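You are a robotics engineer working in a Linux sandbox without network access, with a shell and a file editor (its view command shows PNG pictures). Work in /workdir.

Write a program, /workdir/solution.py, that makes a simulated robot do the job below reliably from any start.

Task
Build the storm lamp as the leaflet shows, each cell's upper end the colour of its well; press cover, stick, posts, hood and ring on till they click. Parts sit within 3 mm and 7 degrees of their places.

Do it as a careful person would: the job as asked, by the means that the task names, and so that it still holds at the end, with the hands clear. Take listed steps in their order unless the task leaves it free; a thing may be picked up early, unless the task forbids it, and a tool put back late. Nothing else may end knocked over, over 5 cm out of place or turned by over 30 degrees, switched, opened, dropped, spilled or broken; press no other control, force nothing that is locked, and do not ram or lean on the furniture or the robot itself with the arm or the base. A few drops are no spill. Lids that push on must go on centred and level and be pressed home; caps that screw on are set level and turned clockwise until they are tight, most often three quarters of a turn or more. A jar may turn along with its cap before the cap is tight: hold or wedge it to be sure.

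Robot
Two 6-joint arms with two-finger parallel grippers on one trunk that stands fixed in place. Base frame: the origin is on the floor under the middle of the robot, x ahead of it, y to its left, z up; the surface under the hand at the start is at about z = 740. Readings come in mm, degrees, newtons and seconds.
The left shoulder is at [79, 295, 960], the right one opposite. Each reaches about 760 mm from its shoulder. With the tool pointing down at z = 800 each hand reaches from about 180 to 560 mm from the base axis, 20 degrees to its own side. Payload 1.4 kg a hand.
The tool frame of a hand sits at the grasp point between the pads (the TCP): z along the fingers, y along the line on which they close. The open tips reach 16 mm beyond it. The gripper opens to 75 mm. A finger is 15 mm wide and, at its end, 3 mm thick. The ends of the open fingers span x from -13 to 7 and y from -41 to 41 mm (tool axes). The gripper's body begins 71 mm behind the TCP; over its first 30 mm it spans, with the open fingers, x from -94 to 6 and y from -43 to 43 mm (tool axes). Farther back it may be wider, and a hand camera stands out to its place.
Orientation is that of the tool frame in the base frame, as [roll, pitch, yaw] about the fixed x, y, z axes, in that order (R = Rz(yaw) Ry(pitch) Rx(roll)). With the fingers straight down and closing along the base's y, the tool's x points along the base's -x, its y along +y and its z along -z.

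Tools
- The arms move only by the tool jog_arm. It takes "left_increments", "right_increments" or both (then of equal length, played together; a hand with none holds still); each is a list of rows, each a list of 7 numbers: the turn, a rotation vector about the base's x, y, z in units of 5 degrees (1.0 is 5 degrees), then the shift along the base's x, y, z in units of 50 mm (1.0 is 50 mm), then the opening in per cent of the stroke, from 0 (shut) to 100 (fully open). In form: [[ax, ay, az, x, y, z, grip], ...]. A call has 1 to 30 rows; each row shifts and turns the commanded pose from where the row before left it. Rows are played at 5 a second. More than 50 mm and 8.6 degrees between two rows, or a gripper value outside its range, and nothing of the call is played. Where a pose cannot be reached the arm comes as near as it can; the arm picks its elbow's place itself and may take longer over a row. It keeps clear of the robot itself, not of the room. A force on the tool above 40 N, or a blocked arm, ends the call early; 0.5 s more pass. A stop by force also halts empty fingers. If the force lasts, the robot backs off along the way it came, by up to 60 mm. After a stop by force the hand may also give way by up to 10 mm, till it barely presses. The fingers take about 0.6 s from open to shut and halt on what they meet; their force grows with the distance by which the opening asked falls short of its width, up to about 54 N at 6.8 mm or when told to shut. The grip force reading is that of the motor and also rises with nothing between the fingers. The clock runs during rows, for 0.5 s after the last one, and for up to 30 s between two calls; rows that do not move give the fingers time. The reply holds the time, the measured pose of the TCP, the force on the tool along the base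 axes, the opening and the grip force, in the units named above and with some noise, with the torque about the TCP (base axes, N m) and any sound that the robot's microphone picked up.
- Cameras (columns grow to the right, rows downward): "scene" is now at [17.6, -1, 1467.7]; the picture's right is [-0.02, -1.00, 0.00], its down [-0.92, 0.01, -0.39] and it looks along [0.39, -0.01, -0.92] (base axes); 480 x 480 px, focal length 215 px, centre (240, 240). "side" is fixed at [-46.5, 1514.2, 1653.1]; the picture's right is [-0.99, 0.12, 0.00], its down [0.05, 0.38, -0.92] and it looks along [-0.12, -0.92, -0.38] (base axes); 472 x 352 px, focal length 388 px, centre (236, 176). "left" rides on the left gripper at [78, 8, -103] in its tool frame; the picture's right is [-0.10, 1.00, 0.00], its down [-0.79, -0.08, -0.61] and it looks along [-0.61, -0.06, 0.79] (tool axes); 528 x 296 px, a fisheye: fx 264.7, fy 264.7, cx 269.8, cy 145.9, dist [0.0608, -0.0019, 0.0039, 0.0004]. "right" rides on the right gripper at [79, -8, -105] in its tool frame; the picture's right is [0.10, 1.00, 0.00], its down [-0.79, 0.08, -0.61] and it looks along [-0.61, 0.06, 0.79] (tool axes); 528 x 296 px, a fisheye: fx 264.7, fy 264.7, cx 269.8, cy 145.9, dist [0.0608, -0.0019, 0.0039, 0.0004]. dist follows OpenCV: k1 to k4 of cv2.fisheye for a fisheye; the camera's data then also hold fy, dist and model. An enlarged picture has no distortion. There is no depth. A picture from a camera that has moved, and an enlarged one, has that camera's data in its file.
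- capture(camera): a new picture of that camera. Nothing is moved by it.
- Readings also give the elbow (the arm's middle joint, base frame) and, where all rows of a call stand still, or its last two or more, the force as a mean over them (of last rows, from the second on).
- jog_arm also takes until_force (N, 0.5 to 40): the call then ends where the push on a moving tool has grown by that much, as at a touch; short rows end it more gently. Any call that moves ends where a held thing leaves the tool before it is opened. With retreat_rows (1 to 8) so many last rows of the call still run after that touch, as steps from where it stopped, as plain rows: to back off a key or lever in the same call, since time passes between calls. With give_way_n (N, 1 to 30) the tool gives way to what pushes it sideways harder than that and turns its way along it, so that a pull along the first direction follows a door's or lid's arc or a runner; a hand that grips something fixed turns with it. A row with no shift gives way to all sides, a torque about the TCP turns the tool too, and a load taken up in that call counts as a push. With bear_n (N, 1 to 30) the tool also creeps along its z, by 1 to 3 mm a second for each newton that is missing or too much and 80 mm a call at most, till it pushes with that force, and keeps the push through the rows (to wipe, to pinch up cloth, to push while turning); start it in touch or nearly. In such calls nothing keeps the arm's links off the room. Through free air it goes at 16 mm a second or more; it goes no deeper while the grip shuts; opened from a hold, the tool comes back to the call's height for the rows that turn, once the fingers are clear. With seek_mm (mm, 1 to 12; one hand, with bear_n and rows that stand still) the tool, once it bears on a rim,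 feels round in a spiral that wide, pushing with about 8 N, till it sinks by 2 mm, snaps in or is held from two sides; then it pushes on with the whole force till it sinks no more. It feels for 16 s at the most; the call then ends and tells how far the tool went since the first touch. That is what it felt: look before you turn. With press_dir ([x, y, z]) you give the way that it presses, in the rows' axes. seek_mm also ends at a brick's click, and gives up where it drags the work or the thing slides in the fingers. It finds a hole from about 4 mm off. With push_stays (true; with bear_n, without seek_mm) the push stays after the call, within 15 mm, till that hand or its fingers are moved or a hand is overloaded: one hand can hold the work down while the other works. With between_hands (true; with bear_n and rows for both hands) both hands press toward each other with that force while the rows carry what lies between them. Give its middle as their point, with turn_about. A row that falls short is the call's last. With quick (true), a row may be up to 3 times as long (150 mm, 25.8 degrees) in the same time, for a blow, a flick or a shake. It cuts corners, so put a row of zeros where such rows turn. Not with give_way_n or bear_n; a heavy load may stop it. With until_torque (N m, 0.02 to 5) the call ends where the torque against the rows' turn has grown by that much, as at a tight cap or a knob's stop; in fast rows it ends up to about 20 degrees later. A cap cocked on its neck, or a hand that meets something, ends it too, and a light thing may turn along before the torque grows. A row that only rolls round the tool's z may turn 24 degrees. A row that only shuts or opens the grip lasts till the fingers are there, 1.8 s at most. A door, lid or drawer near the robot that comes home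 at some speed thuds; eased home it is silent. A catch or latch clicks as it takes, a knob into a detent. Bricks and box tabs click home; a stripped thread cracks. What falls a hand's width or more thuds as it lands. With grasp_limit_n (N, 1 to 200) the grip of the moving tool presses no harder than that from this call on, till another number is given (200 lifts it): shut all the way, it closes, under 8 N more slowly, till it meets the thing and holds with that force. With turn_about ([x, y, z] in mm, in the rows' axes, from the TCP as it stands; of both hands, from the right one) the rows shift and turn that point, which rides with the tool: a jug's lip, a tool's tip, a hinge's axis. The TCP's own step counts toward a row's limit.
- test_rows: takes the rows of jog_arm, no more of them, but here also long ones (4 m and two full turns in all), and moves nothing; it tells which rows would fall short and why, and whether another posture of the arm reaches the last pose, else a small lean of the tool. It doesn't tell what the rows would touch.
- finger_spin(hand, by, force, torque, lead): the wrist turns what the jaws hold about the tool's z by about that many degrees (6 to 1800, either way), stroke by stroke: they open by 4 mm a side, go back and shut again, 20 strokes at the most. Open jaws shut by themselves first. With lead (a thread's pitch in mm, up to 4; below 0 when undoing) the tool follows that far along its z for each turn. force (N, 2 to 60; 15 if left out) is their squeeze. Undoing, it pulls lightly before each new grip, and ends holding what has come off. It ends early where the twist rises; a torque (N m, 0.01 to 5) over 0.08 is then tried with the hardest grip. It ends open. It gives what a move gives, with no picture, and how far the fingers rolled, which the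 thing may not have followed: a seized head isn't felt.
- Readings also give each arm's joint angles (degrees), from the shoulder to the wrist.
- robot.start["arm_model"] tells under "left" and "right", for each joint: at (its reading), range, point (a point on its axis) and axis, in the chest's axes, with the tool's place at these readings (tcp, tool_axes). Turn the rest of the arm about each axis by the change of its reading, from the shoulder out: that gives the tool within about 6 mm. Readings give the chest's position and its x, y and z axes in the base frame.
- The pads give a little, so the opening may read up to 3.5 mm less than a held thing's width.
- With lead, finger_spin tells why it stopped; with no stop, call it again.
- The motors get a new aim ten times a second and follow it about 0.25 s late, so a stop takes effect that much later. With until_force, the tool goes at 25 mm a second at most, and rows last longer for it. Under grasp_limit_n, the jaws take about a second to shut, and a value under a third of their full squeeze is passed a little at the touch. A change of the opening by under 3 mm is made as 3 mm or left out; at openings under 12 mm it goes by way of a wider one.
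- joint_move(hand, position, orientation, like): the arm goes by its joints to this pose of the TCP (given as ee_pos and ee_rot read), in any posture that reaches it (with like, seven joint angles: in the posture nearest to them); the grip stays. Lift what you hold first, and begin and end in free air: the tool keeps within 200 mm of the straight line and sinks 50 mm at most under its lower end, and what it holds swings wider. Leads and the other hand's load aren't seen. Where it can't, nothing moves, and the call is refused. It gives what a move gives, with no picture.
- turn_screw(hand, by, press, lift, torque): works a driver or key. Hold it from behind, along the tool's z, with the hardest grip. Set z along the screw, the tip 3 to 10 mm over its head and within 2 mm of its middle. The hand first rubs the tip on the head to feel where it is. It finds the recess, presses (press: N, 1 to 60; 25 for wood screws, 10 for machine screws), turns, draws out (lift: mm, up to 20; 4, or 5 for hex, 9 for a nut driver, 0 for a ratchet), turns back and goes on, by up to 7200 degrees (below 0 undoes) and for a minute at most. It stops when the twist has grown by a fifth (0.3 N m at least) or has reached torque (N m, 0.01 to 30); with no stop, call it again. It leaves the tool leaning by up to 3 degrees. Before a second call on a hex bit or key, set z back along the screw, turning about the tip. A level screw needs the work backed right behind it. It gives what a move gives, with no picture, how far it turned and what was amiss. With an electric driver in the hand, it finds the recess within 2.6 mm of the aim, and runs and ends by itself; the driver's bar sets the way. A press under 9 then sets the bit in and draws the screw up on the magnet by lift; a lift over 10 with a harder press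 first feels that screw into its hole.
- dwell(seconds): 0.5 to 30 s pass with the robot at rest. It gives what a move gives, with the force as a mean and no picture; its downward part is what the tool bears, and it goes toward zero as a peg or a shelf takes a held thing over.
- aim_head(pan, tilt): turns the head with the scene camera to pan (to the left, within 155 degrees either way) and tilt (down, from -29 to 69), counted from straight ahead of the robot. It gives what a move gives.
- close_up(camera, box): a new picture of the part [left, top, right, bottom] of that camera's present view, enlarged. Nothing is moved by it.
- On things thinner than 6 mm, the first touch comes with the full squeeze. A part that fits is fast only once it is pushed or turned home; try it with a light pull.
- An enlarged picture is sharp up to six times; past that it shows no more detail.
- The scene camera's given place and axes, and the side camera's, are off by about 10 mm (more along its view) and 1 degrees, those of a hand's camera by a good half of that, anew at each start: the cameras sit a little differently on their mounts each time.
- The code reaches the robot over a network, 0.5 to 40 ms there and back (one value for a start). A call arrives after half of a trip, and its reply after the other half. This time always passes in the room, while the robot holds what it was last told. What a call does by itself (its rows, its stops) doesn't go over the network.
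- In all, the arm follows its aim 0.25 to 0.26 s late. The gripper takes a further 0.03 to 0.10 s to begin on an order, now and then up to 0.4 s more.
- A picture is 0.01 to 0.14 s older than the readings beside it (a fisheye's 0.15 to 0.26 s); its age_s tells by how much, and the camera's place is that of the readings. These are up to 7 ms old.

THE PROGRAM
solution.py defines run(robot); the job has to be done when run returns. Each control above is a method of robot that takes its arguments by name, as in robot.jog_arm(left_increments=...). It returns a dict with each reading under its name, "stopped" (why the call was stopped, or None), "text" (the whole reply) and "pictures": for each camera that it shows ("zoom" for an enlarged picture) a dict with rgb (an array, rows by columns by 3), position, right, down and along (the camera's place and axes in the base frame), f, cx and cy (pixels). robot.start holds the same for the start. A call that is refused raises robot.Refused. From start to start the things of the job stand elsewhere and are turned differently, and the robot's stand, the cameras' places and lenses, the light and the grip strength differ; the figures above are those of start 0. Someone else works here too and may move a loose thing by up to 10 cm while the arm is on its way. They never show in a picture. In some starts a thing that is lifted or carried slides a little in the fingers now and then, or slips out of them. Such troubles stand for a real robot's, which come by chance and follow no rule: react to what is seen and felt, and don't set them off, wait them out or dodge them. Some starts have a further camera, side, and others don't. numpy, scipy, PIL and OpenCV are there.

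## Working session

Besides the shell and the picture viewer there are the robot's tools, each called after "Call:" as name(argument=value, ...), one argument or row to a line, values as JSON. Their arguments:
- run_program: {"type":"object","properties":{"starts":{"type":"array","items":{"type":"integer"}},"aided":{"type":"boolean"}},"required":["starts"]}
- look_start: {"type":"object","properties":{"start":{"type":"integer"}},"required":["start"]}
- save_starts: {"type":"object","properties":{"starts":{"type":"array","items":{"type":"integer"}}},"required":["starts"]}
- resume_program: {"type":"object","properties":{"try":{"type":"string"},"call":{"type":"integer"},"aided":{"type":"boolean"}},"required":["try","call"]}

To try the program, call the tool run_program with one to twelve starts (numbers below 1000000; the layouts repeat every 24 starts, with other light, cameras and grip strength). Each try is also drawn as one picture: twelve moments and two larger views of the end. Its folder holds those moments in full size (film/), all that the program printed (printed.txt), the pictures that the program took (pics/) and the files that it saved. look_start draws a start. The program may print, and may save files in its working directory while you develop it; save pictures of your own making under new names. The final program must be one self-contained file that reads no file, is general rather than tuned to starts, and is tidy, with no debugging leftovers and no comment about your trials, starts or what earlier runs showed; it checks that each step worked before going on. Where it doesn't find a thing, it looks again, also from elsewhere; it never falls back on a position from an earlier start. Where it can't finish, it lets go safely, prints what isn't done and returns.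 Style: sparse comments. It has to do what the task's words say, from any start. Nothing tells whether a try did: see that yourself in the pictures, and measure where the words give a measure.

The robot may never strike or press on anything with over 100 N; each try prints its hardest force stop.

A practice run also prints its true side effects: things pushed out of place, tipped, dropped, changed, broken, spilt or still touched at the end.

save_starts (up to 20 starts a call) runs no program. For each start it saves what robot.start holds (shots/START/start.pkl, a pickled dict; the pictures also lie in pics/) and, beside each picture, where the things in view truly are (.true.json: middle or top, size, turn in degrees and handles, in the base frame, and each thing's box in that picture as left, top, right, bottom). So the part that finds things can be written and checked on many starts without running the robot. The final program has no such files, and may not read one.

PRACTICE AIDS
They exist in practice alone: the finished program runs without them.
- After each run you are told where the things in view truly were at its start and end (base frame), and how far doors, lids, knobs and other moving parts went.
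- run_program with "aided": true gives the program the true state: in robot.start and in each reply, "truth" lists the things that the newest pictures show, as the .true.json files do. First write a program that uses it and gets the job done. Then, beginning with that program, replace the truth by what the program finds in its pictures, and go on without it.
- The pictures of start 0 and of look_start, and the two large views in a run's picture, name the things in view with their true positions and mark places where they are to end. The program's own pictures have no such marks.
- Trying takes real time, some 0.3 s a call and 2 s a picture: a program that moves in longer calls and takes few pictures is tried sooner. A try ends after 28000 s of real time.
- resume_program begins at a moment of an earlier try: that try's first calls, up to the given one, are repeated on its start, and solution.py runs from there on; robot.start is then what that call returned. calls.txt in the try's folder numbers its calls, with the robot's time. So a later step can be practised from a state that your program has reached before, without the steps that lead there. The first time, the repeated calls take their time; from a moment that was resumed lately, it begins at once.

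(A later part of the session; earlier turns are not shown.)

```bash
cd /workdir; cat src/f_arm.py src/g_room.py
```

```text
# ---------------------------------------------------------------- arms

JOINTS = [0, 1, 3, 4, 5, 6]
SQUARE = np.array([0.0, 0, 90, 90, 90, 0])
AXES = np.eye(3)[[2, 1, 1, 1, 0, 2]]
STIFFNESS = np.radians([80, 80, 80, 10, 10, 10])
FLEX = np.array([0, 0.05, -0.02, 0.43, 1.2, 0])
PLAY = np.array([0.17, 0.08, 0.03, 0.05, 0.09, 0.08])
SCATTER = np.array([0.12, 0.16, 0.17, 0.14, 0.12, 0.13])
DRIFT = 0.13
STROKE, TIP = 75.0, 14.0


def links(axes, points, angles):
    """How each link of a chain has moved when its joints have turned by these angles."""
    K = np.cross(np.eye(3), axes[:, None])
    a = np.radians(angles)[..., None, None]
    M = np.zeros(a.shape[:-2] + (4, 4))
    M[..., :3, :3] = np.eye(3) + np.sin(a) * K + (1 - np.cos(a)) * (K @ K)
    M[..., :3, 3] = points - (M[..., :3, :3] @ points[..., None])[..., 0]
    M[..., 3, 3] = 1
    for j in range(1, 6):
        M[..., j, :, :] = M[..., j - 1, :, :] @ M[..., j, :, :]
    return M


class Chain:
    """Kinematics from the shoulder; angles count from the posture with all axes square."""

    def __init__(self, start, side):
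        model = start["arm_model"][side]
        axes, points = unit(np.array(model["axis"])[JOINTS]), np.array(model["point"])[JOINTS]
        M = links(axes, points, SQUARE - np.array(model["at"])[JOINTS])
        self.signs = np.sign(np.einsum("jab,jb,ja->j", M[:, :3, :3], axes, AXES))
        self.low, self.high = np.sort((np.array(model["range"])[JOINTS].T - SQUARE) * self.signs, axis=0)
        self.shoulder = pose(p=points[0] + start["chest position"])
        self.points = np.array([apply(T, p) for T, p in zip(M, points)]) - points[0]
        self.points[4] = self.points[5] = self.points[5, 0], 0, self.points[4, 2]
        self.tool = pose(hand_axes(0), apply(M[5], model["tcp"]) - points[0])

    def pose(self, q):
        return links(AXES, self.points, q)[..., 5, :, :] @ self.tool

    def axes(self, q):
        M = links(AXES, self.points, q)
        return ((M[..., :3, :3] @ AXES[..., None])[..., 0],
                (M[..., :3, :3] @ self.points[..., None])[..., 0] + M[..., :3, 3], M[..., 5, :, :] @ self.tool)

    def rates(self, q, point=(0, 0, 0)):
        """Shift of a point of the tool, and the tool's turn, for a degree of each joint."""
        axes, points, T = self.axes(q)
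        return np.vstack([np.radians(np.cross(axes, apply(T, point) - points)).T, axes.T])

    def weight(self, q):
        """The torque of the arm's own weight on each joint."""
        axes, P, T = self.axes(q)
        P = np.moveaxis(P, -2, 0)
        loads = ((1, 12, (P[1] + P[2]) / 2), (2, 10, (P[2] + P[3]) / 2), (3, 7, P[4]),
                 (5, 8, (T @ [-30, 0, -100, 1])[..., :3]))
        return sum((np.arange(6) <= last) * (np.cross(np.moveaxis(centre - P, 0, -2), -force * UP) * axes).sum(-1)
                   for last, force, centre in loads) / 1000

    def angles(self, T):
        """Joint angles for tool poses; not a number where a pose is too far."""
        M = T @ inv(self.tool)
        wrist = M[..., :3, :3] @ self.points[4] + M[..., :3, 3]
        heading = np.arctan2(wrist[..., 1], wrist[..., 0])
        c, s = np.cos(heading)[..., None], np.sin(heading)[..., None]
        row0, row1 = c * M[..., 0, :3] + s * M[..., 1, :3], c * M[..., 1, :3] - s * M[..., 0, :3]
        pitch = np.arctan2(row0[..., 2], M[..., 2, 2])
        flat = self.points[:, 0] + 1j * self.points[:, 2]
        upper, fore, last = np.diff(flat[1:5])
        aim = np.hypot(wrist[..., 0], wrist[..., 1]) + 1j * wrist[..., 2] - flat[1] - last * np.exp(-1j * pitch)
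        with np.errstate(invalid="ignore"):
            bend = np.arccos((abs(aim) ** 2 - abs(upper) ** 2 - abs(fore) ** 2) / (2 * abs(upper) * abs(fore)))
            elbow = np.angle(fore / upper) + bend
            lift = np.angle((upper + fore * np.exp(-1j * elbow)) / aim)
        return np.degrees(np.stack([heading, lift, elbow, pitch - lift - elbow,
                                    -np.arcsin(np.clip(row1[..., 2], -1, 1)),
                                    np.arctan2(row1[..., 0], row1[..., 1])], -1))

    def slack(self, q):
        """Degrees to the nearest joint limit, or to the stretched elbow."""
        low = np.maximum(self.low, [-110, -90, -52, -135, -75, -180])
        return np.nan_to_num(np.minimum(q - low, self.high - q), nan=-99).min(-1)


class Arm(Body):
    """The true tool frame of one arm, and the driving of it against its friction."""

    def __init__(self, world, robot, side):
        self.robot, self.side, self.chain = robot, side, Chain(robot.start, side)
        stand = Body(world, "stand", None, nudge(self.chain.shoulder, [4, 0, -1, 0, -0.8, 0]), (7, 4, 3, 0.3, 0.3, 0.5))
        super().__init__(world, "hand", stand, np.eye(4), (1, 0.4, 0.4, 1.8, 2, 2) + (DRIFT,) * 6)
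        self.error = np.array([0, 0, 0.5] + [0.0] * 9)
        self.q, self.play, self.learnt = None, np.zeros(6), np.zeros((2, 6))
        self.read(robot.start)
        self.command, self.opening, self.snaps = self.read_pose, STROKE, 0
        self.load, self.span = None, 0
        self.mount = inv(self.read_pose) @ Picture(robot.start["pictures"][side]).read
        self.camera = Body(world, "camera", self, self.mount, (3.5, 3.5, 7, 0.6, 0.6, 0.6))

    def correct(self, d):
        self.error += d
        q = self.q + self.bias(self.q) + self.play
        self.T, J = self.chain.pose(q), self.chain.rates(q)
        self.rates = np.tile(np.vstack([self.T[:3, :3].T @ J[:3], self.T[:3, :3].T @ J[3:]]), 2)

    def bias(self, q):
        return self.error[:6] + self.error[6:] + FLEX * self.chain.weight(q)

    def read(self, reply, path=()):
        side, chain = self.side, self.chain
        self.read_pose = pose(Rotation.from_euler("xyz", reply[side + "_ee_rot"], degrees=True).as_matrix(),
                              reply[side + "_ee_pos"])
        self.width = reply[side + "_width"]
        self.force = np.array(reply.get(side + "_mean force", reply[side + "_contact_force"]))
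        q = (np.array(reply[side + "_joint angles"])[JOINTS] - SQUARE) * chain.signs
        q += np.linalg.pinv(chain.rates(q)[:3]) @ (self.read_pose - chain.shoulder @ chain.pose(q))[:3, 3]
        self.follow(q, path)

    def follow(self, q, path=()):
        """The joints have gone along a path to the readings q: take up their play and drift."""
        steps = np.diff([q if self.q is None else self.q, *path, q], axis=0)
        for d in steps:
            self.play = np.clip(self.play - d, -PLAY, PLAY)
        moved, P = np.abs(steps).sum(0), self.world.P
        keep, cols = np.exp(-moved / 15), np.arange(6, 12) + self.cols.start
        P[cols] *= keep[:, None]
        P[:, cols] *= keep
        P[cols, cols] += DRIFT ** 2 * (1 - keep ** 2) + 0.04 ** 2 * np.minimum(1, moved / 0.3)
        self.error[6:] *= keep
        self.q = q
        self.correct(0)

    def posture(self, T):
        """The joint readings at which the tool truly has these poses."""
        q = self.chain.angles(inv(self.parent.T) @ T)
        return q - self.bias(q) - self.play

    def pose_at(self, q):
        return self.parent.T @ self.chain.pose(q + self.bias(q) + self.play)

    def lag(self, q, way):
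        """How far the command must lead joints that move this way (0: that are to rest)."""
        weight = self.chain.weight(q)
        friction = [0.38, 0.3, 0.3, 0.55, 0.64, 0.66] + np.abs(weight) * [0, 0.12, 0.125, 0.3, 0.2, 0.2]
        sag = [0, -0.07, -0.1, 0.12, 0, 0] + weight * [0, -0.01, -0.02, -0.23, -0.97, -0.3]
        return sag + self.learnt[0] + way * (friction + self.learnt[1])

    def rows(self, commands):
        """The rows that take the commanded pose through these joint commands."""
        rows, last = [], self.command
        for T in self.chain.shoulder @ self.chain.pose(np.array(commands)):
            shift, spin = T[:3, 3] - last[:3, 3], turn_of(T[:3, :3] @ last[:3, :3].T)
            n = int(max(norm(shift) / 48, norm(spin) / 8.3)) + 1
            rows += [[*map(float, spin / n / 5), *map(float, shift / n / 50), self.opening / STROKE * 100]] * n
            last = T
        return rows, last

    def commands(self, path, push=None):
        steps = np.diff([self.q, *path], axis=0)
        ways = np.sign(steps) * (np.abs(steps).sum(0) > 0.06)
        commands = np.array(path) + self.lag(np.array(path), ways)
        if push:
            force, point = push
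            torque = np.degrees(self.chain.rates(path[-1], point)[:3].T @ force) / 1000
            commands += np.linspace(0, 1, len(path) + 1)[1:, None] * torque / STIFFNESS
        return commands, ways[-1]

    def allowed(self, path):
        """Whether the robot's own check lets the arm take this path."""
        commands = self.commands(path)[0]
        rows = self.rows(commands[::-1][::len(path) // 24 + 1][::-1])[0]
        return "every row" in self.robot.test_rows(**{self.side + "_increments": rows[:30]})["text"]

    def jog(self, rows, path=(), **options):
        """Play rows; returns the reply's text, and whether all of them were played."""
        text = ""
        for i in range(0, len(rows), 30):
            reply = self.robot.jog_arm(**{self.side + "_increments": rows[i:i + 30]}, **options)
            text += reply["text"]
            whole = not reply["stopped"] and "out of reach" not in reply["text"]
            if not whole:
                break
        self.read(reply, path if whole else ())
        self.snaps += "snap" in text
        if not whole:
            self.command = self.read_pose
        if self.load is not None and self.opening == 0 and self.width < self.span / 2 - 1:
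            part, self.load = self.load, None
            part.attach(None)
            raise Astray(part)
        return text, whole

    def drive(self, path, push=None, learn=True):
        """Follow a path of joint readings, at its end with a force on a point of the tool."""
        commands, way = self.commands(path, push)
        ease = [] if push else [path[-1] + self.lag(path[-1], 0)]
        rows, self.command = self.rows([*commands, *[commands[-1]] * 3, *ease])
        text, whole = self.jog(rows, path)
        if not whole and not push:
            raise Trouble("the %s arm was stopped" % self.side)
        if learn and not push:
            short = np.clip(path[-1] - self.q, -0.8, 0.8) * np.abs(way)
            self.learnt = np.clip(self.learnt + [0.2 * short, 0.15 * short * way], -0.9, 0.9)
        return text

    def relax(self):
        self.drive([self.q] * 2, learn=False)

    def straight(self, T, pace=6):
        """The path of a straight move of the tool to T, at pace mm a row."""
        here = self.place()
        d = gap(here, T)
        n = int(max(norm(d[:3]) / pace, norm(d[3:]) / 4)) + 2
        path = self.posture(np.array([nudge(here, d * (k + 1) / n) for k in range(n)]))
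        if self.chain.slack(path).min() < min(1, self.chain.slack(self.q) - 0.5):
            raise Trouble("out of the %s arm's reach" % self.side)
        return path

    def move(self, T, pace=6, **options):
        return self.drive(self.straight(T, pace), **options)

    def trim(self, T, point, slack, tries=5):
        """Bring a point of the tool onto its place at T by the fewest joints; slack per axis in mm and degrees."""
        for attempt in range(tries + 1):
            here = self.place()
            miss = np.r_[apply(T, point) - apply(here, point), turn_of(T[:3, :3] @ here[:3, :3].T)] / slack
            if norm(miss) < 1 or attempt == tries:
                return attempt
            J, options = self.chain.rates(self.q, point) / np.array(slack)[:, None], []
            for use in itertools.product((0, 1), repeat=6):
                A = J * use
                d = np.linalg.solve(A.T @ A + 0.02 * np.eye(6), A.T @ miss)
                if any(use) and (np.abs(d) > 0.07).sum() == sum(use):
                    options.append((norm(miss - A @ d) ** 2 + ((A * SCATTER) ** 2).sum(), d))
            if not options:
                return attempt
            d = min(options, key=lambda option: option[0])[1]
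            d += (self.play + np.sign(d) * PLAY) * (d != 0)
            self.drive([self.q + d / 2, self.q + d])

    def grip(self, opening, force=200):
        self.opening = min(opening, STROKE)
        self.jog([[0] * 6 + [self.opening / STROKE * 100]] * (7 if opening == 0 else 4), grasp_limit_n=force)


# ---------------------------------------------------------------- keeping clear

# Balls that cover a finger (z, thickness, the x of each), the gripper and the links (link, x, z, radius).
FINGER = ((12.5, 3.2, (5.5, 1, -3.8)), (7, 4.5, (4.2, -2.5, -9.5)), (1, 6, (2.5, -6, -15)), (-8, 8.5, (1, -11, -22)),
          (-18, 12, (0, -15, -29)), (-30, 16, (-2, -20, -38)), (-45, 22, (-4, -28, -52)), (-60, 26, (-6, -32, -58, -80)))
GRIPPER = ([(x, y, -86, 22) for x in (-12, -44, -76) for y in (-28, 0, 28)] + [(-44, 0, z, 34) for z in (-120, -160)]
           + [(87, 0, -113, 28), (50, 0, -125, 16), (15, 0, -128, 16)])
LINKS = ([(1, 20, z, 48) for z in (120, 180, 240, 305)] + [(2, x, 365, 46) for x in (60, 110, 160, 210, 265)]
         + [(3, 305, 335, 34), (3, 333, 291, 40), (4, 265, 310, 34)])


def hidden_by_robot(eyes, points):
    """Whether the robot's plate is in the line from each eye to each point."""
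    return eyes[..., 0] + (points - eyes)[..., 0] * np.clip((895 - eyes[..., 2]) / (points - eyes)[..., 2], 0, 1) < 160


def prism(T, x, y, length, width, radius, low, high):
    return inv(T @ at(x, y, (low + high) / 2)), np.array([length, width, (high - low) / 2]), radius


def bulk(body, T=None):
    return [prism(body.place() if T is None else T, *piece) for piece in BULK[body.kind]]


def distances(points, prisms):
    """From each point to the nearest prism."""
    best = np.full(points.shape[:-1], 200.0)
    for T, half, radius in prisms:
        d = np.abs(points @ T[:3, :3].T + T[:3, 3]) - half
        flat = np.hypot(np.maximum(d[..., 0], 0), np.maximum(d[..., 1], 0))
        flat += np.minimum(np.maximum(d[..., 0], d[..., 1]), 0) - radius
        best = np.minimum(best, np.hypot(np.maximum(flat, 0), np.maximum(d[..., 2], 0))
                          + np.minimum(np.maximum(flat, d[..., 2]), 0))
    return best


def hand_balls(opening):
    return np.array([(x, s * (opening + thick) / 2, z, thick / 2) for z, thick, xs in FINGER for x in xs for s in (1, -1)]
                    + GRIPPER)


OPEN_HAND = np.array([ball + [0, 0, 0, 12 * (ball[0] < 10)] for ball in hand_balls(STROKE) if ball[3] > 4])


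def part_balls(kind, T):
    balls = []
    for x, y, length, _, radius, low, high in BULK[kind]:
        r = min(radius, 5, (high - low) / 2)
        around = np.arange(0, 2 * np.pi, 2 * np.pi / max(1, int(radius / 3) * (radius > r) + 3 * (radius > r)))
        balls += [(x + dx + (radius - r) * np.cos(a), y + (radius - r) * np.sin(a), z, r)
                  for z in np.linspace(low + r, high - r, int((high - low) / 22) + 2)
                  for a in around for dx in {-length, length}]
    balls = np.array(balls)
    return np.c_[apply(T, balls[:, :3]), balls[:, 3]]


def arm_balls(arm, q, held=None):
    """Centres in the room, and radii, of the balls that cover an arm in these postures."""
    if held is None:
        held = hand_balls(max(arm.width, arm.opening))
        if arm.load is not None:
            held = np.vstack([held, part_balls(arm.load.kind, arm.load.T)])
    M = arm.parent.T @ links(AXES, arm.chain.points, q + arm.error[:6])
    hand = np.swapaxes((M[..., 5, :, :] @ arm.chain.tool)[..., :3, :] @ np.c_[held[:, :3], np.ones(len(held))].T, -1, -2)
    rest = np.stack([(M[..., link, :3, :] @ [x, 0, z, 1]) for link, x, z, _ in LINKS], -2)
    return np.concatenate([hand, rest], -2), np.r_[held[:, 3], [ball[3] for ball in LINKS]]


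def apart(balls, others, least=4):
    """Room between two arms; the robot itself keeps all but their fingers well apart."""
    (A, a), (B, b) = balls, others
    A, a, B, b = A[..., a > least, :], a[a > least], B[b > least], b[b > least]
    d = np.sqrt(np.maximum((A ** 2).sum(-1)[..., None] + (B ** 2).sum(-1) - 2 * A @ B.T, 0))
    return (d - (a + 8 * (a > 15))[:, None] - b - 8 * (b > 15)).min((-1, -2))


def even_path(chain, corners, pace):
    """Postures along straight joint moves, about pace mm apart, closer at the ends; and the length."""
    fine = np.vstack([np.linspace(a, b, 12)[:-1] for a, b in zip(corners, corners[1:])] + [corners[-1]])
    steps = np.maximum(np.linalg.norm(np.diff(chain.pose(fine)[:, :3, 3], axis=0), axis=1),
                       6 * np.abs(np.diff(fine, axis=0)).max(1))
    s = np.r_[0, np.cumsum(steps + 1e-6)]
    t = np.linspace(0, 1, int(1.3 * s[-1] / pace) + 4)
    t = (t - 0.6 * np.sin(2 * np.pi * t) / (2 * np.pi)) * s[-1]
    return np.stack([np.interp(t, s, joint) for joint in fine.T], 1), s[-1]


class Room:
    """The arms, the parts and the furniture, and safe ways between them."""

    def __init__(self, robot):
        self.robot, self.world = robot, World()
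        self.arms = [Arm(self.world, robot, side) for side in ("left", "right")]
        self.parts, self.area, self.attempt = [], None, 0
        self.furnish()
        self.random = np.random.default_rng(0)

    def other(self, arm):
        return self.arms[arm is self.arms[0]]

    def furnish(self):
        """The table, the robot and the unseen room round it; the leaflets behind the parts; whatever is beside them."""
        self.furniture = [prism(at(), 500, 0, 1500, 1500, 0, TABLE - 200, TABLE), prism(at(), -50, 0, 200, 400, 0, 830, 893),
                          prism(at(), 10, 0, 0, 0, 45, 893, 1500), prism(at(), -630, 0, 500, 1500, 0, 0, 2000)]
        self.furniture += [prism(at(), -370, y, 500, 500, 0, 0, 2000) for y in (910, -910)]
        if self.area is None:
            self.furniture += [prism(at(), 500, 0, 1500, 1500, 0, TABLE, TABLE + 140),
                               prism(at(), 650, 0, 200, 1500, 0, TABLE, 1020)]
            return
        (_, right), (far, left) = self.area.min(0), self.area.max(0)
        foot = at(far + 18, self.get("board")[0].place()[1, 3] - 155, TABLE)
        self.furniture += [prism(foot @ pose(turn([0, 30, 0])), 50, 0, 50, 250, 0, 0, 315)]
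        self.furniture += [prism(foot @ pose(turn([0, 6, 0])), 112, y, 100, 400, 0, 0, 274) for y in (585, -585)]
        self.furniture += [prism(at(z=TABLE), 400, y, 400, 200, 0, 0, 85) for y in (left + 235, right - 235)]

    def get(self, *kinds):
        return [part for part in self.parts if part.kind in kinds]

    def obstacles(self, *skip):
        return self.furniture + [piece for part in self.parts if part not in skip and part.parent not in self.arms
                                 for piece in bulk(part)]

    def clearance(self, arm, q, obstacles, held=None):
        """Room to the obstacles, and to the margin that the robot keeps between an open hand and its own body."""
        centres, radii = arm_balls(arm, q, held)
        room = (distances(centres, obstacles) - radii).min(-1)
        centres, radii = arm_balls(arm, q, OPEN_HAND)
        body = [prism(arm.parent.T, 0, 0, 0, 0, 56, 0, 120), prism(at(), -50, 0, 200, 400, 0, 830, 893)]
        return np.minimum(room, (distances(centres, body) - radii)[..., :len(OPEN_HAND)].min(-1))

    def elbow_room(self, arm, q, held=None):
        other = self.other(arm)
        return apart(arm_balls(arm, q, held), arm_balls(other, other.q))

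    def raised(self, arm, q, height):
        """A posture that holds the tool higher, leaning and drawn in where it must be."""
        T = arm.pose_at(q)
        out = turn([0, 0, q[0]])
        for lean, back in ((0, 0), (10, 10), (20, 20), (30, 30), (45, 40), (60, 50)):
            high = arm.posture(pose(turn(-lean * out[:, 1]) @ T[:3, :3], T[:3, 3] + height * UP - back * out[:, 0]))
            if arm.chain.slack(high) > 5:
                return high
        return q

    def routes(self, arm, goal):
        heights = (0, 35, 70, 110, 160)
        ups, downs = ([q] + [self.raised(arm, q, h) for h in heights[1:]] for q in (arm.q, goal))
        ways = [[arm.q, up, down, goal] for up in ups for down in downs]
        yield from sorted(ways, key=lambda way: even_path(arm.chain, way, 100)[1])
        for count in range(300):
            up, down = (side[self.random.integers(4)] for side in (ups, downs))
            vias = up + (down - up) * np.sort(self.random.random(1 + count % 2))[:, None]
            vias += self.random.normal([0, -12, -5, -10, 0, 0], [18, 15, 15, 20, 12, 20], vias.shape)
            if arm.chain.slack(vias).min() > 5:
                yield [arm.q, up, *vias, down, goal]

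    def plan_travel(self, arm, goal):
        """A clear path, with room to spare and over the tops of loose parts if there is one."""
        if arm.chain.slack(goal) < 0:
            return None
        obstacles, found = self.obstacles(), []
        for count, corners in enumerate(self.routes(arm, goal)):
            path, length = even_path(arm.chain, corners, 12)
            centres, radii = arm_balls(arm, path)
            room = np.minimum(self.clearance(arm, path, obstacles), self.elbow_room(arm, path))
            low = (centres[..., 2] - radii).min(-1)

            def lack(have, most, rate, axes):
                ends = [have[end] + rate * np.linalg.norm((centres - centres[end])[:, 0, :axes], axis=1) for end in (0, -1)]
                return max(0, (np.minimum(most, np.minimum(*ends)) - have).max() - 2)

            if lack(room, 9, 0.1, 3) == 0:
                risk = 40 * lack(room, 22, 0.3, 3) + 10 * lack(low, TABLE + 95, 0.8, 2)
                found.append((length + risk, count, corners))
                if risk < 30 or count > 30 and len(found) > 5:
                    break
        for _, _, corners in sorted(found)[:4]:
            path = even_path(arm.chain, corners, 36)[0][1:]
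            if arm.allowed(path):
                return path

    def travel(self, arm, goal, *later):
        """Take an arm to a posture, first parking the other one if it is in the way there or later."""
        if arm.chain.slack(np.array([goal, *later])).min() < 0:
            raise Trouble("out of the %s arm's reach" % arm.side)
        path = self.plan_travel(arm, goal) if self.elbow_room(arm, np.array([goal, *later])).min() > 5 else None
        if path is None:
            self.park(self.other(arm))
            path = self.plan_travel(arm, goal)
        if path is None:
            raise Trouble("no clear way for the %s arm" % arm.side)
        arm.drive(path)

    def park(self, arm):
        out = np.sign(arm.parent.T[1, 3])
        for heading in (10, -10, 30):
            goal = np.array([out * heading, 0, -8, -20, 0, 0])
            path = self.plan_travel(arm, goal)
            if path is not None:
                return arm.drive(path)
        raise Trouble("the %s arm cannot get out of the way" % arm.side)
```

```bash
cd /workdir; cat src/h_eyes.py src/i_find.py
```

```text
# ---------------------------------------------------------------- looking

class Eyes(Room):
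    """Pictures of the hand cameras, fitted into the filter."""

    def __init__(self, robot):
        super().__init__(robot)
        self.lens = {}
        rest = robot.dwell(seconds=2)
        for arm in self.arms:
            arm.read(rest)
            self.lens[arm] = Picture(robot.capture(camera=arm.side)["pictures"][arm.side])
            arm.mount = arm.camera.T = inv(arm.chain.shoulder @ arm.chain.pose(arm.q)) @ self.lens[arm].read

    def picture(self, arm, point=None, radius=0):
        """The whole view, or an enlarged one of radius mm round a point of the room."""
        if point is None:
            pic = Picture(self.robot.capture(camera=arm.side)["pictures"][arm.side])
        else:
            lens, P = self.lens[arm], apply(inv(arm.camera.place()), point)
            half = int(np.clip(lens.f * np.arctan(radius / norm(P)), 44, 147))
            x, y = np.clip(lens.pixel(P), half, lens.limit - half).astype(int).tolist()
            reply = self.robot.close_up(camera=arm.side, box=[x - half, y - half, x + half, y + half])
            pic = Picture(reply["pictures"]["zoom"])
        arm.follow(arm.chain.angles(inv(arm.chain.shoulder) @ pic.read @ inv(arm.mount)))
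        pic.arm = arm
        return pic

    def scenery(self, camera, *skip):
        """What may hide a part from a camera."""
        things = [(part.shape, part.place(camera)) for part in self.parts if part not in skip]
        things.append((SHAPES["robot"], inv(camera.place())))
        return things + [(hand_shape(round(arm.width), True), arm.place(camera)) for arm in self.arms if arm not in skip]

    def match(self, pic, shape, T, doubt, others):
        """The best fit of a shape near the pose T; None where the picture should not show it."""
        edges = Edges(pic, shape, T, others)
        if len(edges.u) < 14:
            return None
        J = edges.rates()
        blur, start = np.sqrt(((J @ doubt) * J).sum(1).mean()), T
        if blur > 3.5:
            draws = self.random.multivariate_normal(np.zeros(6), doubt, int(min(24, 2 * blur)))
            guesses = [T] + [nudge(T, 1.3 * d) for d in draws]
            start = search(pic, shape, guesses, 2.5 * blur * edges.mm, others)[0][1]
        return refine(pic, shape, T, np.linalg.inv(6 * doubt), others, np.clip(1.5 * blur, 2, 4), start)

    def sense(self, pic, body, least=0.15):
        """Fit one body in a picture and correct the filter. Returns the score, or None if it is out of view."""
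        camera, is_hand = pic.arm.camera, body in self.arms
        shape = hand_shape(round(body.width), False) if is_hand else body.shape
        T, others = body.place(camera), self.scenery(camera, body)
        sight = self.match(pic, shape, T, body.doubt(camera) + variance([0.6, 0.6, 0.6, 0.4, 0.4, 0.4]), others)
        if sight is None:
            return None
        if sight.score < 0.22 and not is_hand:
            wider = self.match(pic, shape, T, body.doubt(camera) + variance([2.5, 2.5, 2.5, 2, 2, 2]), others)
            sight = wider if wider.score > 1.25 * sight.score else sight
        if sight.score >= least:
            self.take_in(pic, body, sight)
        self.note(pic, body, shape, T, sight)
        return sight.score

    def take_in(self, pic, body, sight):
        """Correct the filter by a fit; a clear fit in an unexpected place means that the part has moved."""
        camera, line = pic.arm.camera, inv(sight.T)[:3, 3]
        error = variance([0.15, 0.15, 0.15, 0.2, 0.2, 0.2]) * (9 if body in self.arms else 1)
        error[:3, :3] += np.outer(line, line) * 0.007 ** 2
        info = np.linalg.solve(np.eye(6) + sight.info @ error, sight.info)
        sight.surprise = body.surprise(camera, sight.T, info)
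        if sight.surprise > 20 and sight.score > 0.24 and body not in self.arms:
            level = body.level()
            moved = np.abs(gap(body.place(camera) @ level, sight.T @ level))
            body.loosen(moved * (1 if body.parent else [1, 1, 0, 0, 0, 1]), level)
        body.observe(camera, sight.T, info / max(1, body.surprise(camera, sight.T, info) / 20))

    def note(self, *args):
        pass

    def say(self, *words):
        pass

    def look(self, arm, point, radius, *bodies, least=0.15):
        pic = self.picture(arm, point, radius)
        return [self.sense(pic, body, least) for body in bodies]

    def visible(self, arm, T, points):
        """What share of the points the arm's camera sees from each pose of the tool."""
        other, cameras = self.other(arm), T @ arm.camera.T
        eyes, rays = cameras[:, None, :3, 3], points - cameras[:, None, :3, 3]
        seen = self.lens[arm].shows(self.lens[arm].pixel(rays @ cameras[:, :3, :3]), 8) & ~hidden_by_robot(eyes, points)
        own = hand_shape(round(arm.opening), True).cast(arm.camera.T[:3, 3], unit(rays @ T[:, :3, :3]).reshape(-1, 3))[0]
        seen &= np.isinf(own).reshape(seen.shape)
        centres, radii = arm_balls(other, other.q, hand_balls(other.width))
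        lengths, offsets = np.linalg.norm(rays, axis=2), centres - eyes
        along = unit(rays) @ np.swapaxes(offsets, 1, 2)
        seen &= ~(((offsets ** 2).sum(2)[:, None] - along ** 2 < radii ** 2) & (along < lengths[..., None])).any(2)
        return seen.mean(1)

    def viewpoints(self, arm, points, distance, side=None, later=()):
        """Clear postures from which the arm's camera sees these points, best first.

        With side, it looks across that direction; later are postures that the other arm will take.
        """
        n, draw, other, middle = 4000, self.random.uniform, self.other(arm), points.mean(0)
        heading = np.degrees(np.arctan2(*(middle - arm.parent.T[:3, 3])[1::-1]))
        R = Rotation.from_euler("ZY", np.c_[heading + draw(-100, 100, n), draw(-50, 20, n)], degrees=True).as_matrix()
        T = np.tile(np.eye(4), (n, 1, 1))
        T[:, :3, :3] = R = R @ hand_axes(0)
        sights = unit(np.c_[-np.tan(np.radians(draw(20, 48, n))), draw(-0.9, 0.9, n), np.ones(n)])
        reach = distance * draw(1, 2, n)
        T[:, :3, 3] = middle - (R @ (arm.mount[:3, 3] + sights * reach[:, None])[..., None])[..., 0]
        q = arm.posture(T)
        ok = arm.chain.slack(q) > 6
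        q, T, reach = q[ok], T[ok], reach[ok]
        lines = unit(middle - (T @ arm.camera.T)[:, :3, 3])
        cost = reach / distance + np.abs(q - arm.q).max(1) / 150 + 5 * (1 - self.visible(arm, T, points))
        if side is None:
            cost += 3 * (lines[:, 2] + 0.87) ** 2
        else:
            cost += 2 * (lines @ unit(side * [1, 1, 0])) ** 2 + 6 * (lines[:, 2] + 0.42) ** 2
        found, hand = [], hand_balls(arm.opening)
        for batch in np.array_split(np.argsort(cost), len(q) // 150 + 1):
            balls = arm_balls(arm, q[batch], hand)
            room = np.min([self.clearance(arm, q[batch], self.obstacles(), hand)]
                          + [apart(balls, arm_balls(other, p)) - 5 for p in (other.q, *later)], axis=0)
            found += [(cost[i] + max(0, 28 - r) / 15, i) for i, r in zip(batch, room) if r > 12]
            if len(found) > 20:
                break
        self.say("view", len(found), min(found)[0] if found else None)
        return [q[i] for _, i in sorted(found)]

    def view(self, arm, points, distance, side=None, later=()):
        arm.opening = 4
        for q in self.viewpoints(arm, np.array(points), distance, side, later)[:3]:
            path = self.plan_travel(arm, q)
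            if path is not None:
                arm.drive(path)
                return True
        return False


# ---------------------------------------------------------------- finding the parts

SPOTS = np.array([(x, y) for y in (-120, 40, 200, -280, 360, -440) for x in (390, 230, 550)], float)
SHIFTS = (0, 0), (-50, 70), (60, -70)


def patch(spot, half=80):
    return np.array([[spot[0] + x, spot[1] + y, TABLE + 20] for x in (-half, 0, half) for y in (-half, 0, half)])


def overlap(kind, T, other):
    balls = part_balls(kind, T)
    return (distances(np.vstack([balls[:, :3], apply(T, SHAPES[kind].middle)]), bulk(other))).min() < 0


class Finder(Eyes):
    """The search for the parts on the table."""

    def looker(self, point, swap):
        """Choose an empty hand to look at a point, and take the other one out of its way."""
        central = abs(point[1]) < 200
        arm = self.arms[int(point[1] < 0) ^ bool(swap and central)]
        arm = arm if arm.load is None else self.other(arm)
        if central and abs(self.other(arm).place()[1, 3]) < 250:
            self.park(self.other(arm))
        return arm

    def explore(self, spots, swap=False):
        """Visit spots of the table in turn; yields an enlarged picture of each."""
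        spots = list(map(tuple, spots))
        while spots:
            arm = self.looker(spots[0], swap)
            self.view(arm, patch(spots[0]), 300)
            eye = arm.camera.place()[:3, 3]
            for spot in spots[:1] + [spot for spot in spots[1:] if norm(eye[:2] - spot) < eye[2] - TABLE
                                     and self.visible(arm, arm.place()[None], patch(spot))[0] > 0.85]:
                spots.remove(spot)
                yield spot, self.picture(arm, [*spot, TABLE + 20], 150)

    def over_board(self, point):
        return any(distances(np.array([*point[:2], TABLE + 5]), bulk(board)) < 0 for board in self.get("board"))

    def sockets(self, kind):
        """Where the board can hold a part upright."""
        return [apply(board.place(), [x, y, z]) for board in self.get("board") for x, y, r, z in HOLES
                if 0 < r - SHAPES[kind].radius < 1.5]

    def floor(self, kind, point, lying=False):
        """The height at which a part rests at a point; None where it cannot stand."""
        if kind == "board" or not self.over_board(point):
            return TABLE
        return TABLE + 18 if lying else next((p[2] for p in self.sockets(kind) if norm(p[:2] - point[:2]) < 12), None)

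    def sightings(self, pic, spot, kind, rest, others, span=1):
        """The likeliest places near a spot for a part that rests in this way: (merit, sight, pose on the table)."""
        shape, camera, lying = SHAPES[kind], pic.arm.camera, lies(rest)
        middle, eye = apply(rest, shape.middle), camera.place()[:3, 3]
        yaws = range(0, 360, 24) if lying else {"board": (-10, 0, 10), "base": (0, 22, 45, 67)}.get(kind, (0,))

        def stood(point, yaw):
            return at(*point[:2], self.floor(kind, point, lying) or TABLE, yaw) @ rest

        def slide(point, yaws, reach):
            guesses = [inv(camera.place()) @ stood(point, yaw) for yaw in yaws]
            if Edges(pic, shape, guesses[0], others, 12).share < 0.45:
                return 0, point, 0
            score, T = search(pic, shape, guesses, reach, others)[0]
            T = camera.place() @ T
            ray = apply(T, shape.middle) - eye
            height = apply(stood(point, 0), shape.middle)[2]
            return score, eye + ray * (height - eye[2]) / ray[2] - middle, yaw_of(T @ inv(rest))

        steps = np.arange(-span, span + 1) * 70
        rough, found = [slide(np.add(spot, d), yaws, 42) for d in itertools.product(steps, steps)], []
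        rough = sorted([r for r in rough if self.floor(kind, r[1], lying)], key=lambda r: -r[0])[:3]
        held = [slide(p, (0,), 9) for p in self.sockets(kind) if not lying and norm(p[:2] - spot) < 42 + 110 * span]
        flipped = [(score, point, yaw + 180) for score, point, yaw in rough if lying]
        for score, point, yaw in held + rough + flipped:
            if score < 0.04 or any(norm(point[:2] - T[:2, 3]) < 15 and T[:3, 2] @ stood(point, yaw)[:3, 2] > 0.8 for _, _, T in found):
                continue
            fine = yaw + np.arange(-12, 13, 3) if lying or kind == "board" else range(0, 360, 6) if kind in KEYED else (0,)
            T = stood(*slide(point, fine, 10)[1:])
            D = inv(camera.place()) @ T
            A, B = adjoint(inv(D)), adjoint(pose(T[:3, :3].T, shape.middle))
            doubt = A @ camera.doubt() @ A.T + B @ variance([4, 4, 2, 1, 1, 5]) @ B.T
            sight = refine(pic, shape, D, np.linalg.inv(doubt), others)
            share = Edges(pic, shape, sight.T, others).share
            found.append((sight.score * min(1, share / 0.75), sight, T))
        return sorted(found, key=lambda find: -find[0])

    def admit(self, pic, kind, merit, sight, T):
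        """Take a sighting into the map, unless something better explains that place."""
        rivals = [part for part in self.parts if "board" not in (kind, part.kind) and overlap(kind, T, part)
                  or kind == part.kind and norm(gap(part.T, T)[:3]) < (1000 if kind == "board" else 42)]
        part = next((part for part in rivals if part.kind == kind and abs(gap(part.T, T)[3:]).max() < 10
                     and norm(gap(part.T, T)[:3]) < 42), None)
        if any(rival.merit > merit for rival in rivals if rival is not part):
            return
        self.parts = [one for one in self.parts if one not in rivals]
        part = part or Body(self.world, kind, None, T, [0] * 6)
        if part not in rivals or part.merit < min(merit, 0.4):
            self.stand(part, T, 20)
        part.merit = max(part.merit, merit)
        self.parts.append(part)
        if merit > 0.4:
            self.take_in(pic, part, sight)

    def taken(self, kind, T, part):
        return kind != "board" and any(overlap(kind, T, one) for one in self.parts if one is not part and one.kind != "board")

    def stand(self, part, T, spread):
        part.put(None, T, [0] * 6)
        loose = 3 if self.over_board(T[:3, 3]) and part.kind != "board" or lies(T) else 0.2
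        part.loosen([spread, spread, loose / 2, loose, loose, 6], part.level())

    def scan(self, pic, spot, kinds):
        for group in [kind for kind in kinds if kind == "board"], [kind for kind in kinds if kind != "board"]:
            finds = []
            for kind in group:
                others = self.scenery(pic.arm.camera, *[part for part in self.parts if "board" == kind or "board" != part.kind])
                rest = LYING[kind] if kind == "ring" else at()
                finds += [(kind, *find) for find in self.sightings(pic, spot, kind, rest, others, 1 + (kind == "board"))]
            for find in sorted(finds, key=lambda find: -find[1]):
                if find[1] > 0.24:
                    self.admit(pic, *find)
        self.parts = [part for part in self.parts if self.floor(part.kind, part.T[:3, 3], lies(part.T))]

    def missing(self):
        return [kind for kind, count in COUNTS.items() if len(self.get(kind)) < count]

    def survey(self):
        """Look for the parts that are missing, each time from elsewhere; whether all are found."""
        for arm in self.arms:
            arm.grip(40)
            self.look(arm, apply(arm.place(), -10 * UP), 65, arm)
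        for spot, pic in self.explore(SPOTS + SHIFTS[self.attempt % 3], self.attempt % 2):
            self.scan(pic, spot, self.missing() if self.attempt else COUNTS)
            if self.attempt and not self.missing():
                break
        self.say("survey", [(part.kind, round(part.merit, 2)) for part in self.parts])
        for kind, count in COUNTS.items():
            for part in sorted(self.get(kind), key=lambda part: -part.merit):
                if not part.sure and sum(one.sure for one in self.get(kind)) < count:
                    part.sure = part.merit > 0.45 and kind not in ("base", "cover", "ring") or self.inspect(part)
                if not part.sure:
                    self.parts.remove(part)
        return not self.missing()

    def chart(self):
        """Add what stands in the board, and bound the work area."""
        board, = self.get("board")
        self.root, = self.get("base")
        self.area = np.vstack([part_balls(part.kind, part.T)[:, :2] for part in self.parts if part is not board]
                              + [apply(board.T, box((-125, 125), (-65, 65), (0,)))[:, :2]])
        for kind, (x, y, _, z) in zip(("post", "post", "stick"), (HOLES[4], HOLES[5], HOLES[7])):
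            self.parts.append(Body(self.world, kind, board, at(x, y, z), [0.5, 0.5, 0.5, 1, 1, 1]))
            self.parts[-1].attach(None)
        self.furnish()

    def close_looks(self, points, size):
        """Yields enlarged pictures of some points of the room, each from another side."""
        middle = np.mean(points, axis=0)
        for attempt in range(4):
            arm = self.looker(middle, attempt % 2)
            if self.view(arm, points, 200 + size, self.random.normal(size=3) if attempt > 1 else None):
                yield self.picture(arm, middle, size + 40)

    def inspect(self, part):
        """Make sure of a loose part from close by, and of which way round it is."""
        shape, T = part.shape, part.place()
        middle = apply(T, shape.middle)
        rest = LYING[part.kind] if lies(T) else at()
        for pic in self.close_looks(patch(middle, shape.size), shape.size):
            others = self.scenery(pic.arm.camera, part)
            finds = [(*find, kind) for kind in (CELLS if part.kind in CELLS and not lies(rest) else [part.kind])
                     for find in self.sightings(pic, middle[:2], kind, rest, others, 0)]
            merit, sight, T, kind = max(finds, key=lambda find: find[0], default=(0, None, None, None))
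            self.say("inspect", part.kind, [round(find[0], 2) for find in finds], kind)
            if merit > 0.27 and kind == part.kind and not self.taken(kind, T, part):
                part.merit = merit
                self.stand(part, T, 10)
                self.take_in(pic, part, sight)
                if part.kind not in MARKS or self.read_marks(pic, part):
                    return True
        return False

    def read_marks(self, pic, part):
        """Turn the base or the cover to where its key or arrow shows, and read the wells' colours."""
        camera, (mark, period) = pic.arm.camera, MARKS[part.kind]
        others, scores = self.scenery(camera, part), {}
        for yaw in range(0, 360, period):
            T = part.place(camera) @ at(yaw=yaw)
            sight = refine(pic, mark, T, [0.3] * 5 + [1], others + [(part.shape, T)], 2)
            scores[yaw] = sight.score
        second, best = sorted(scores, key=scores.get)[-2:]
        self.say("marks", part.kind, {k: round(v, 2) for k, v in scores.items()})
        if scores[best] < max(0.25, scores[second] + 0.15):
            return False
        part.attach(None, at(yaw=best))
        if part.kind == "base":
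            around = np.radians(np.arange(0, 360, 10))
            rim = np.c_[14.5 * np.cos(around), 14.5 * np.sin(around), 33.7 + 0 * around]
            pixels = [pic.pixel(apply(part.place(camera) @ at(x, y), rim)).clip(0, pic.limit).astype(int) for x, y in WELLS]
            red = np.array([pic.kinds[u[:, 1], u[:, 0], STUFF["R"]].mean() for u in pixels])
            self.say("wells", red * 10)
            if np.diff(np.sort(red))[1] < 0.12:
                return False
            self.wells = ["R" if value > np.median(red) else "K" for value in red]
            part.shape = base_shape(self.wells)
        return True

    def find(self, part):
        """Look for a part that has moved or fallen, from where it last was outwards."""
        kind, last = part.kind, apply(part.place(), part.shape.middle)[:2]
        rests = [rest for rest in (at(), LYING.get(kind))[kind == "ring":] if rest is not None]
        low, high = self.area.min(0) - 110, self.area.max(0) + 110
        self.parts.remove(part)
        try:
            for attempt, shift in enumerate(SHIFTS[:2]):
                spots = sorted([s for s in SPOTS + shift if (s > low).all() and (s < high).all()], key=lambda s: norm(s - last))
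                for spot, pic in self.explore([last] + spots, attempt):
                    others = self.scenery(pic.arm.camera)
                    finds = [find for rest in rests for find in self.sightings(pic, spot, kind, rest, others)
                             if not self.taken(kind, find[2], part)]
                    merit, sight, T = max(finds, key=lambda find: find[0], default=(0, None, None))
                    self.say("find", kind, spot, merit)
                    if merit > 0.26:
                        self.stand(part, T, 10)
                        if self.inspect(part):
                            return
            raise Trouble("the %s is lost" % kind)
        finally:
            self.parts.append(part)
```

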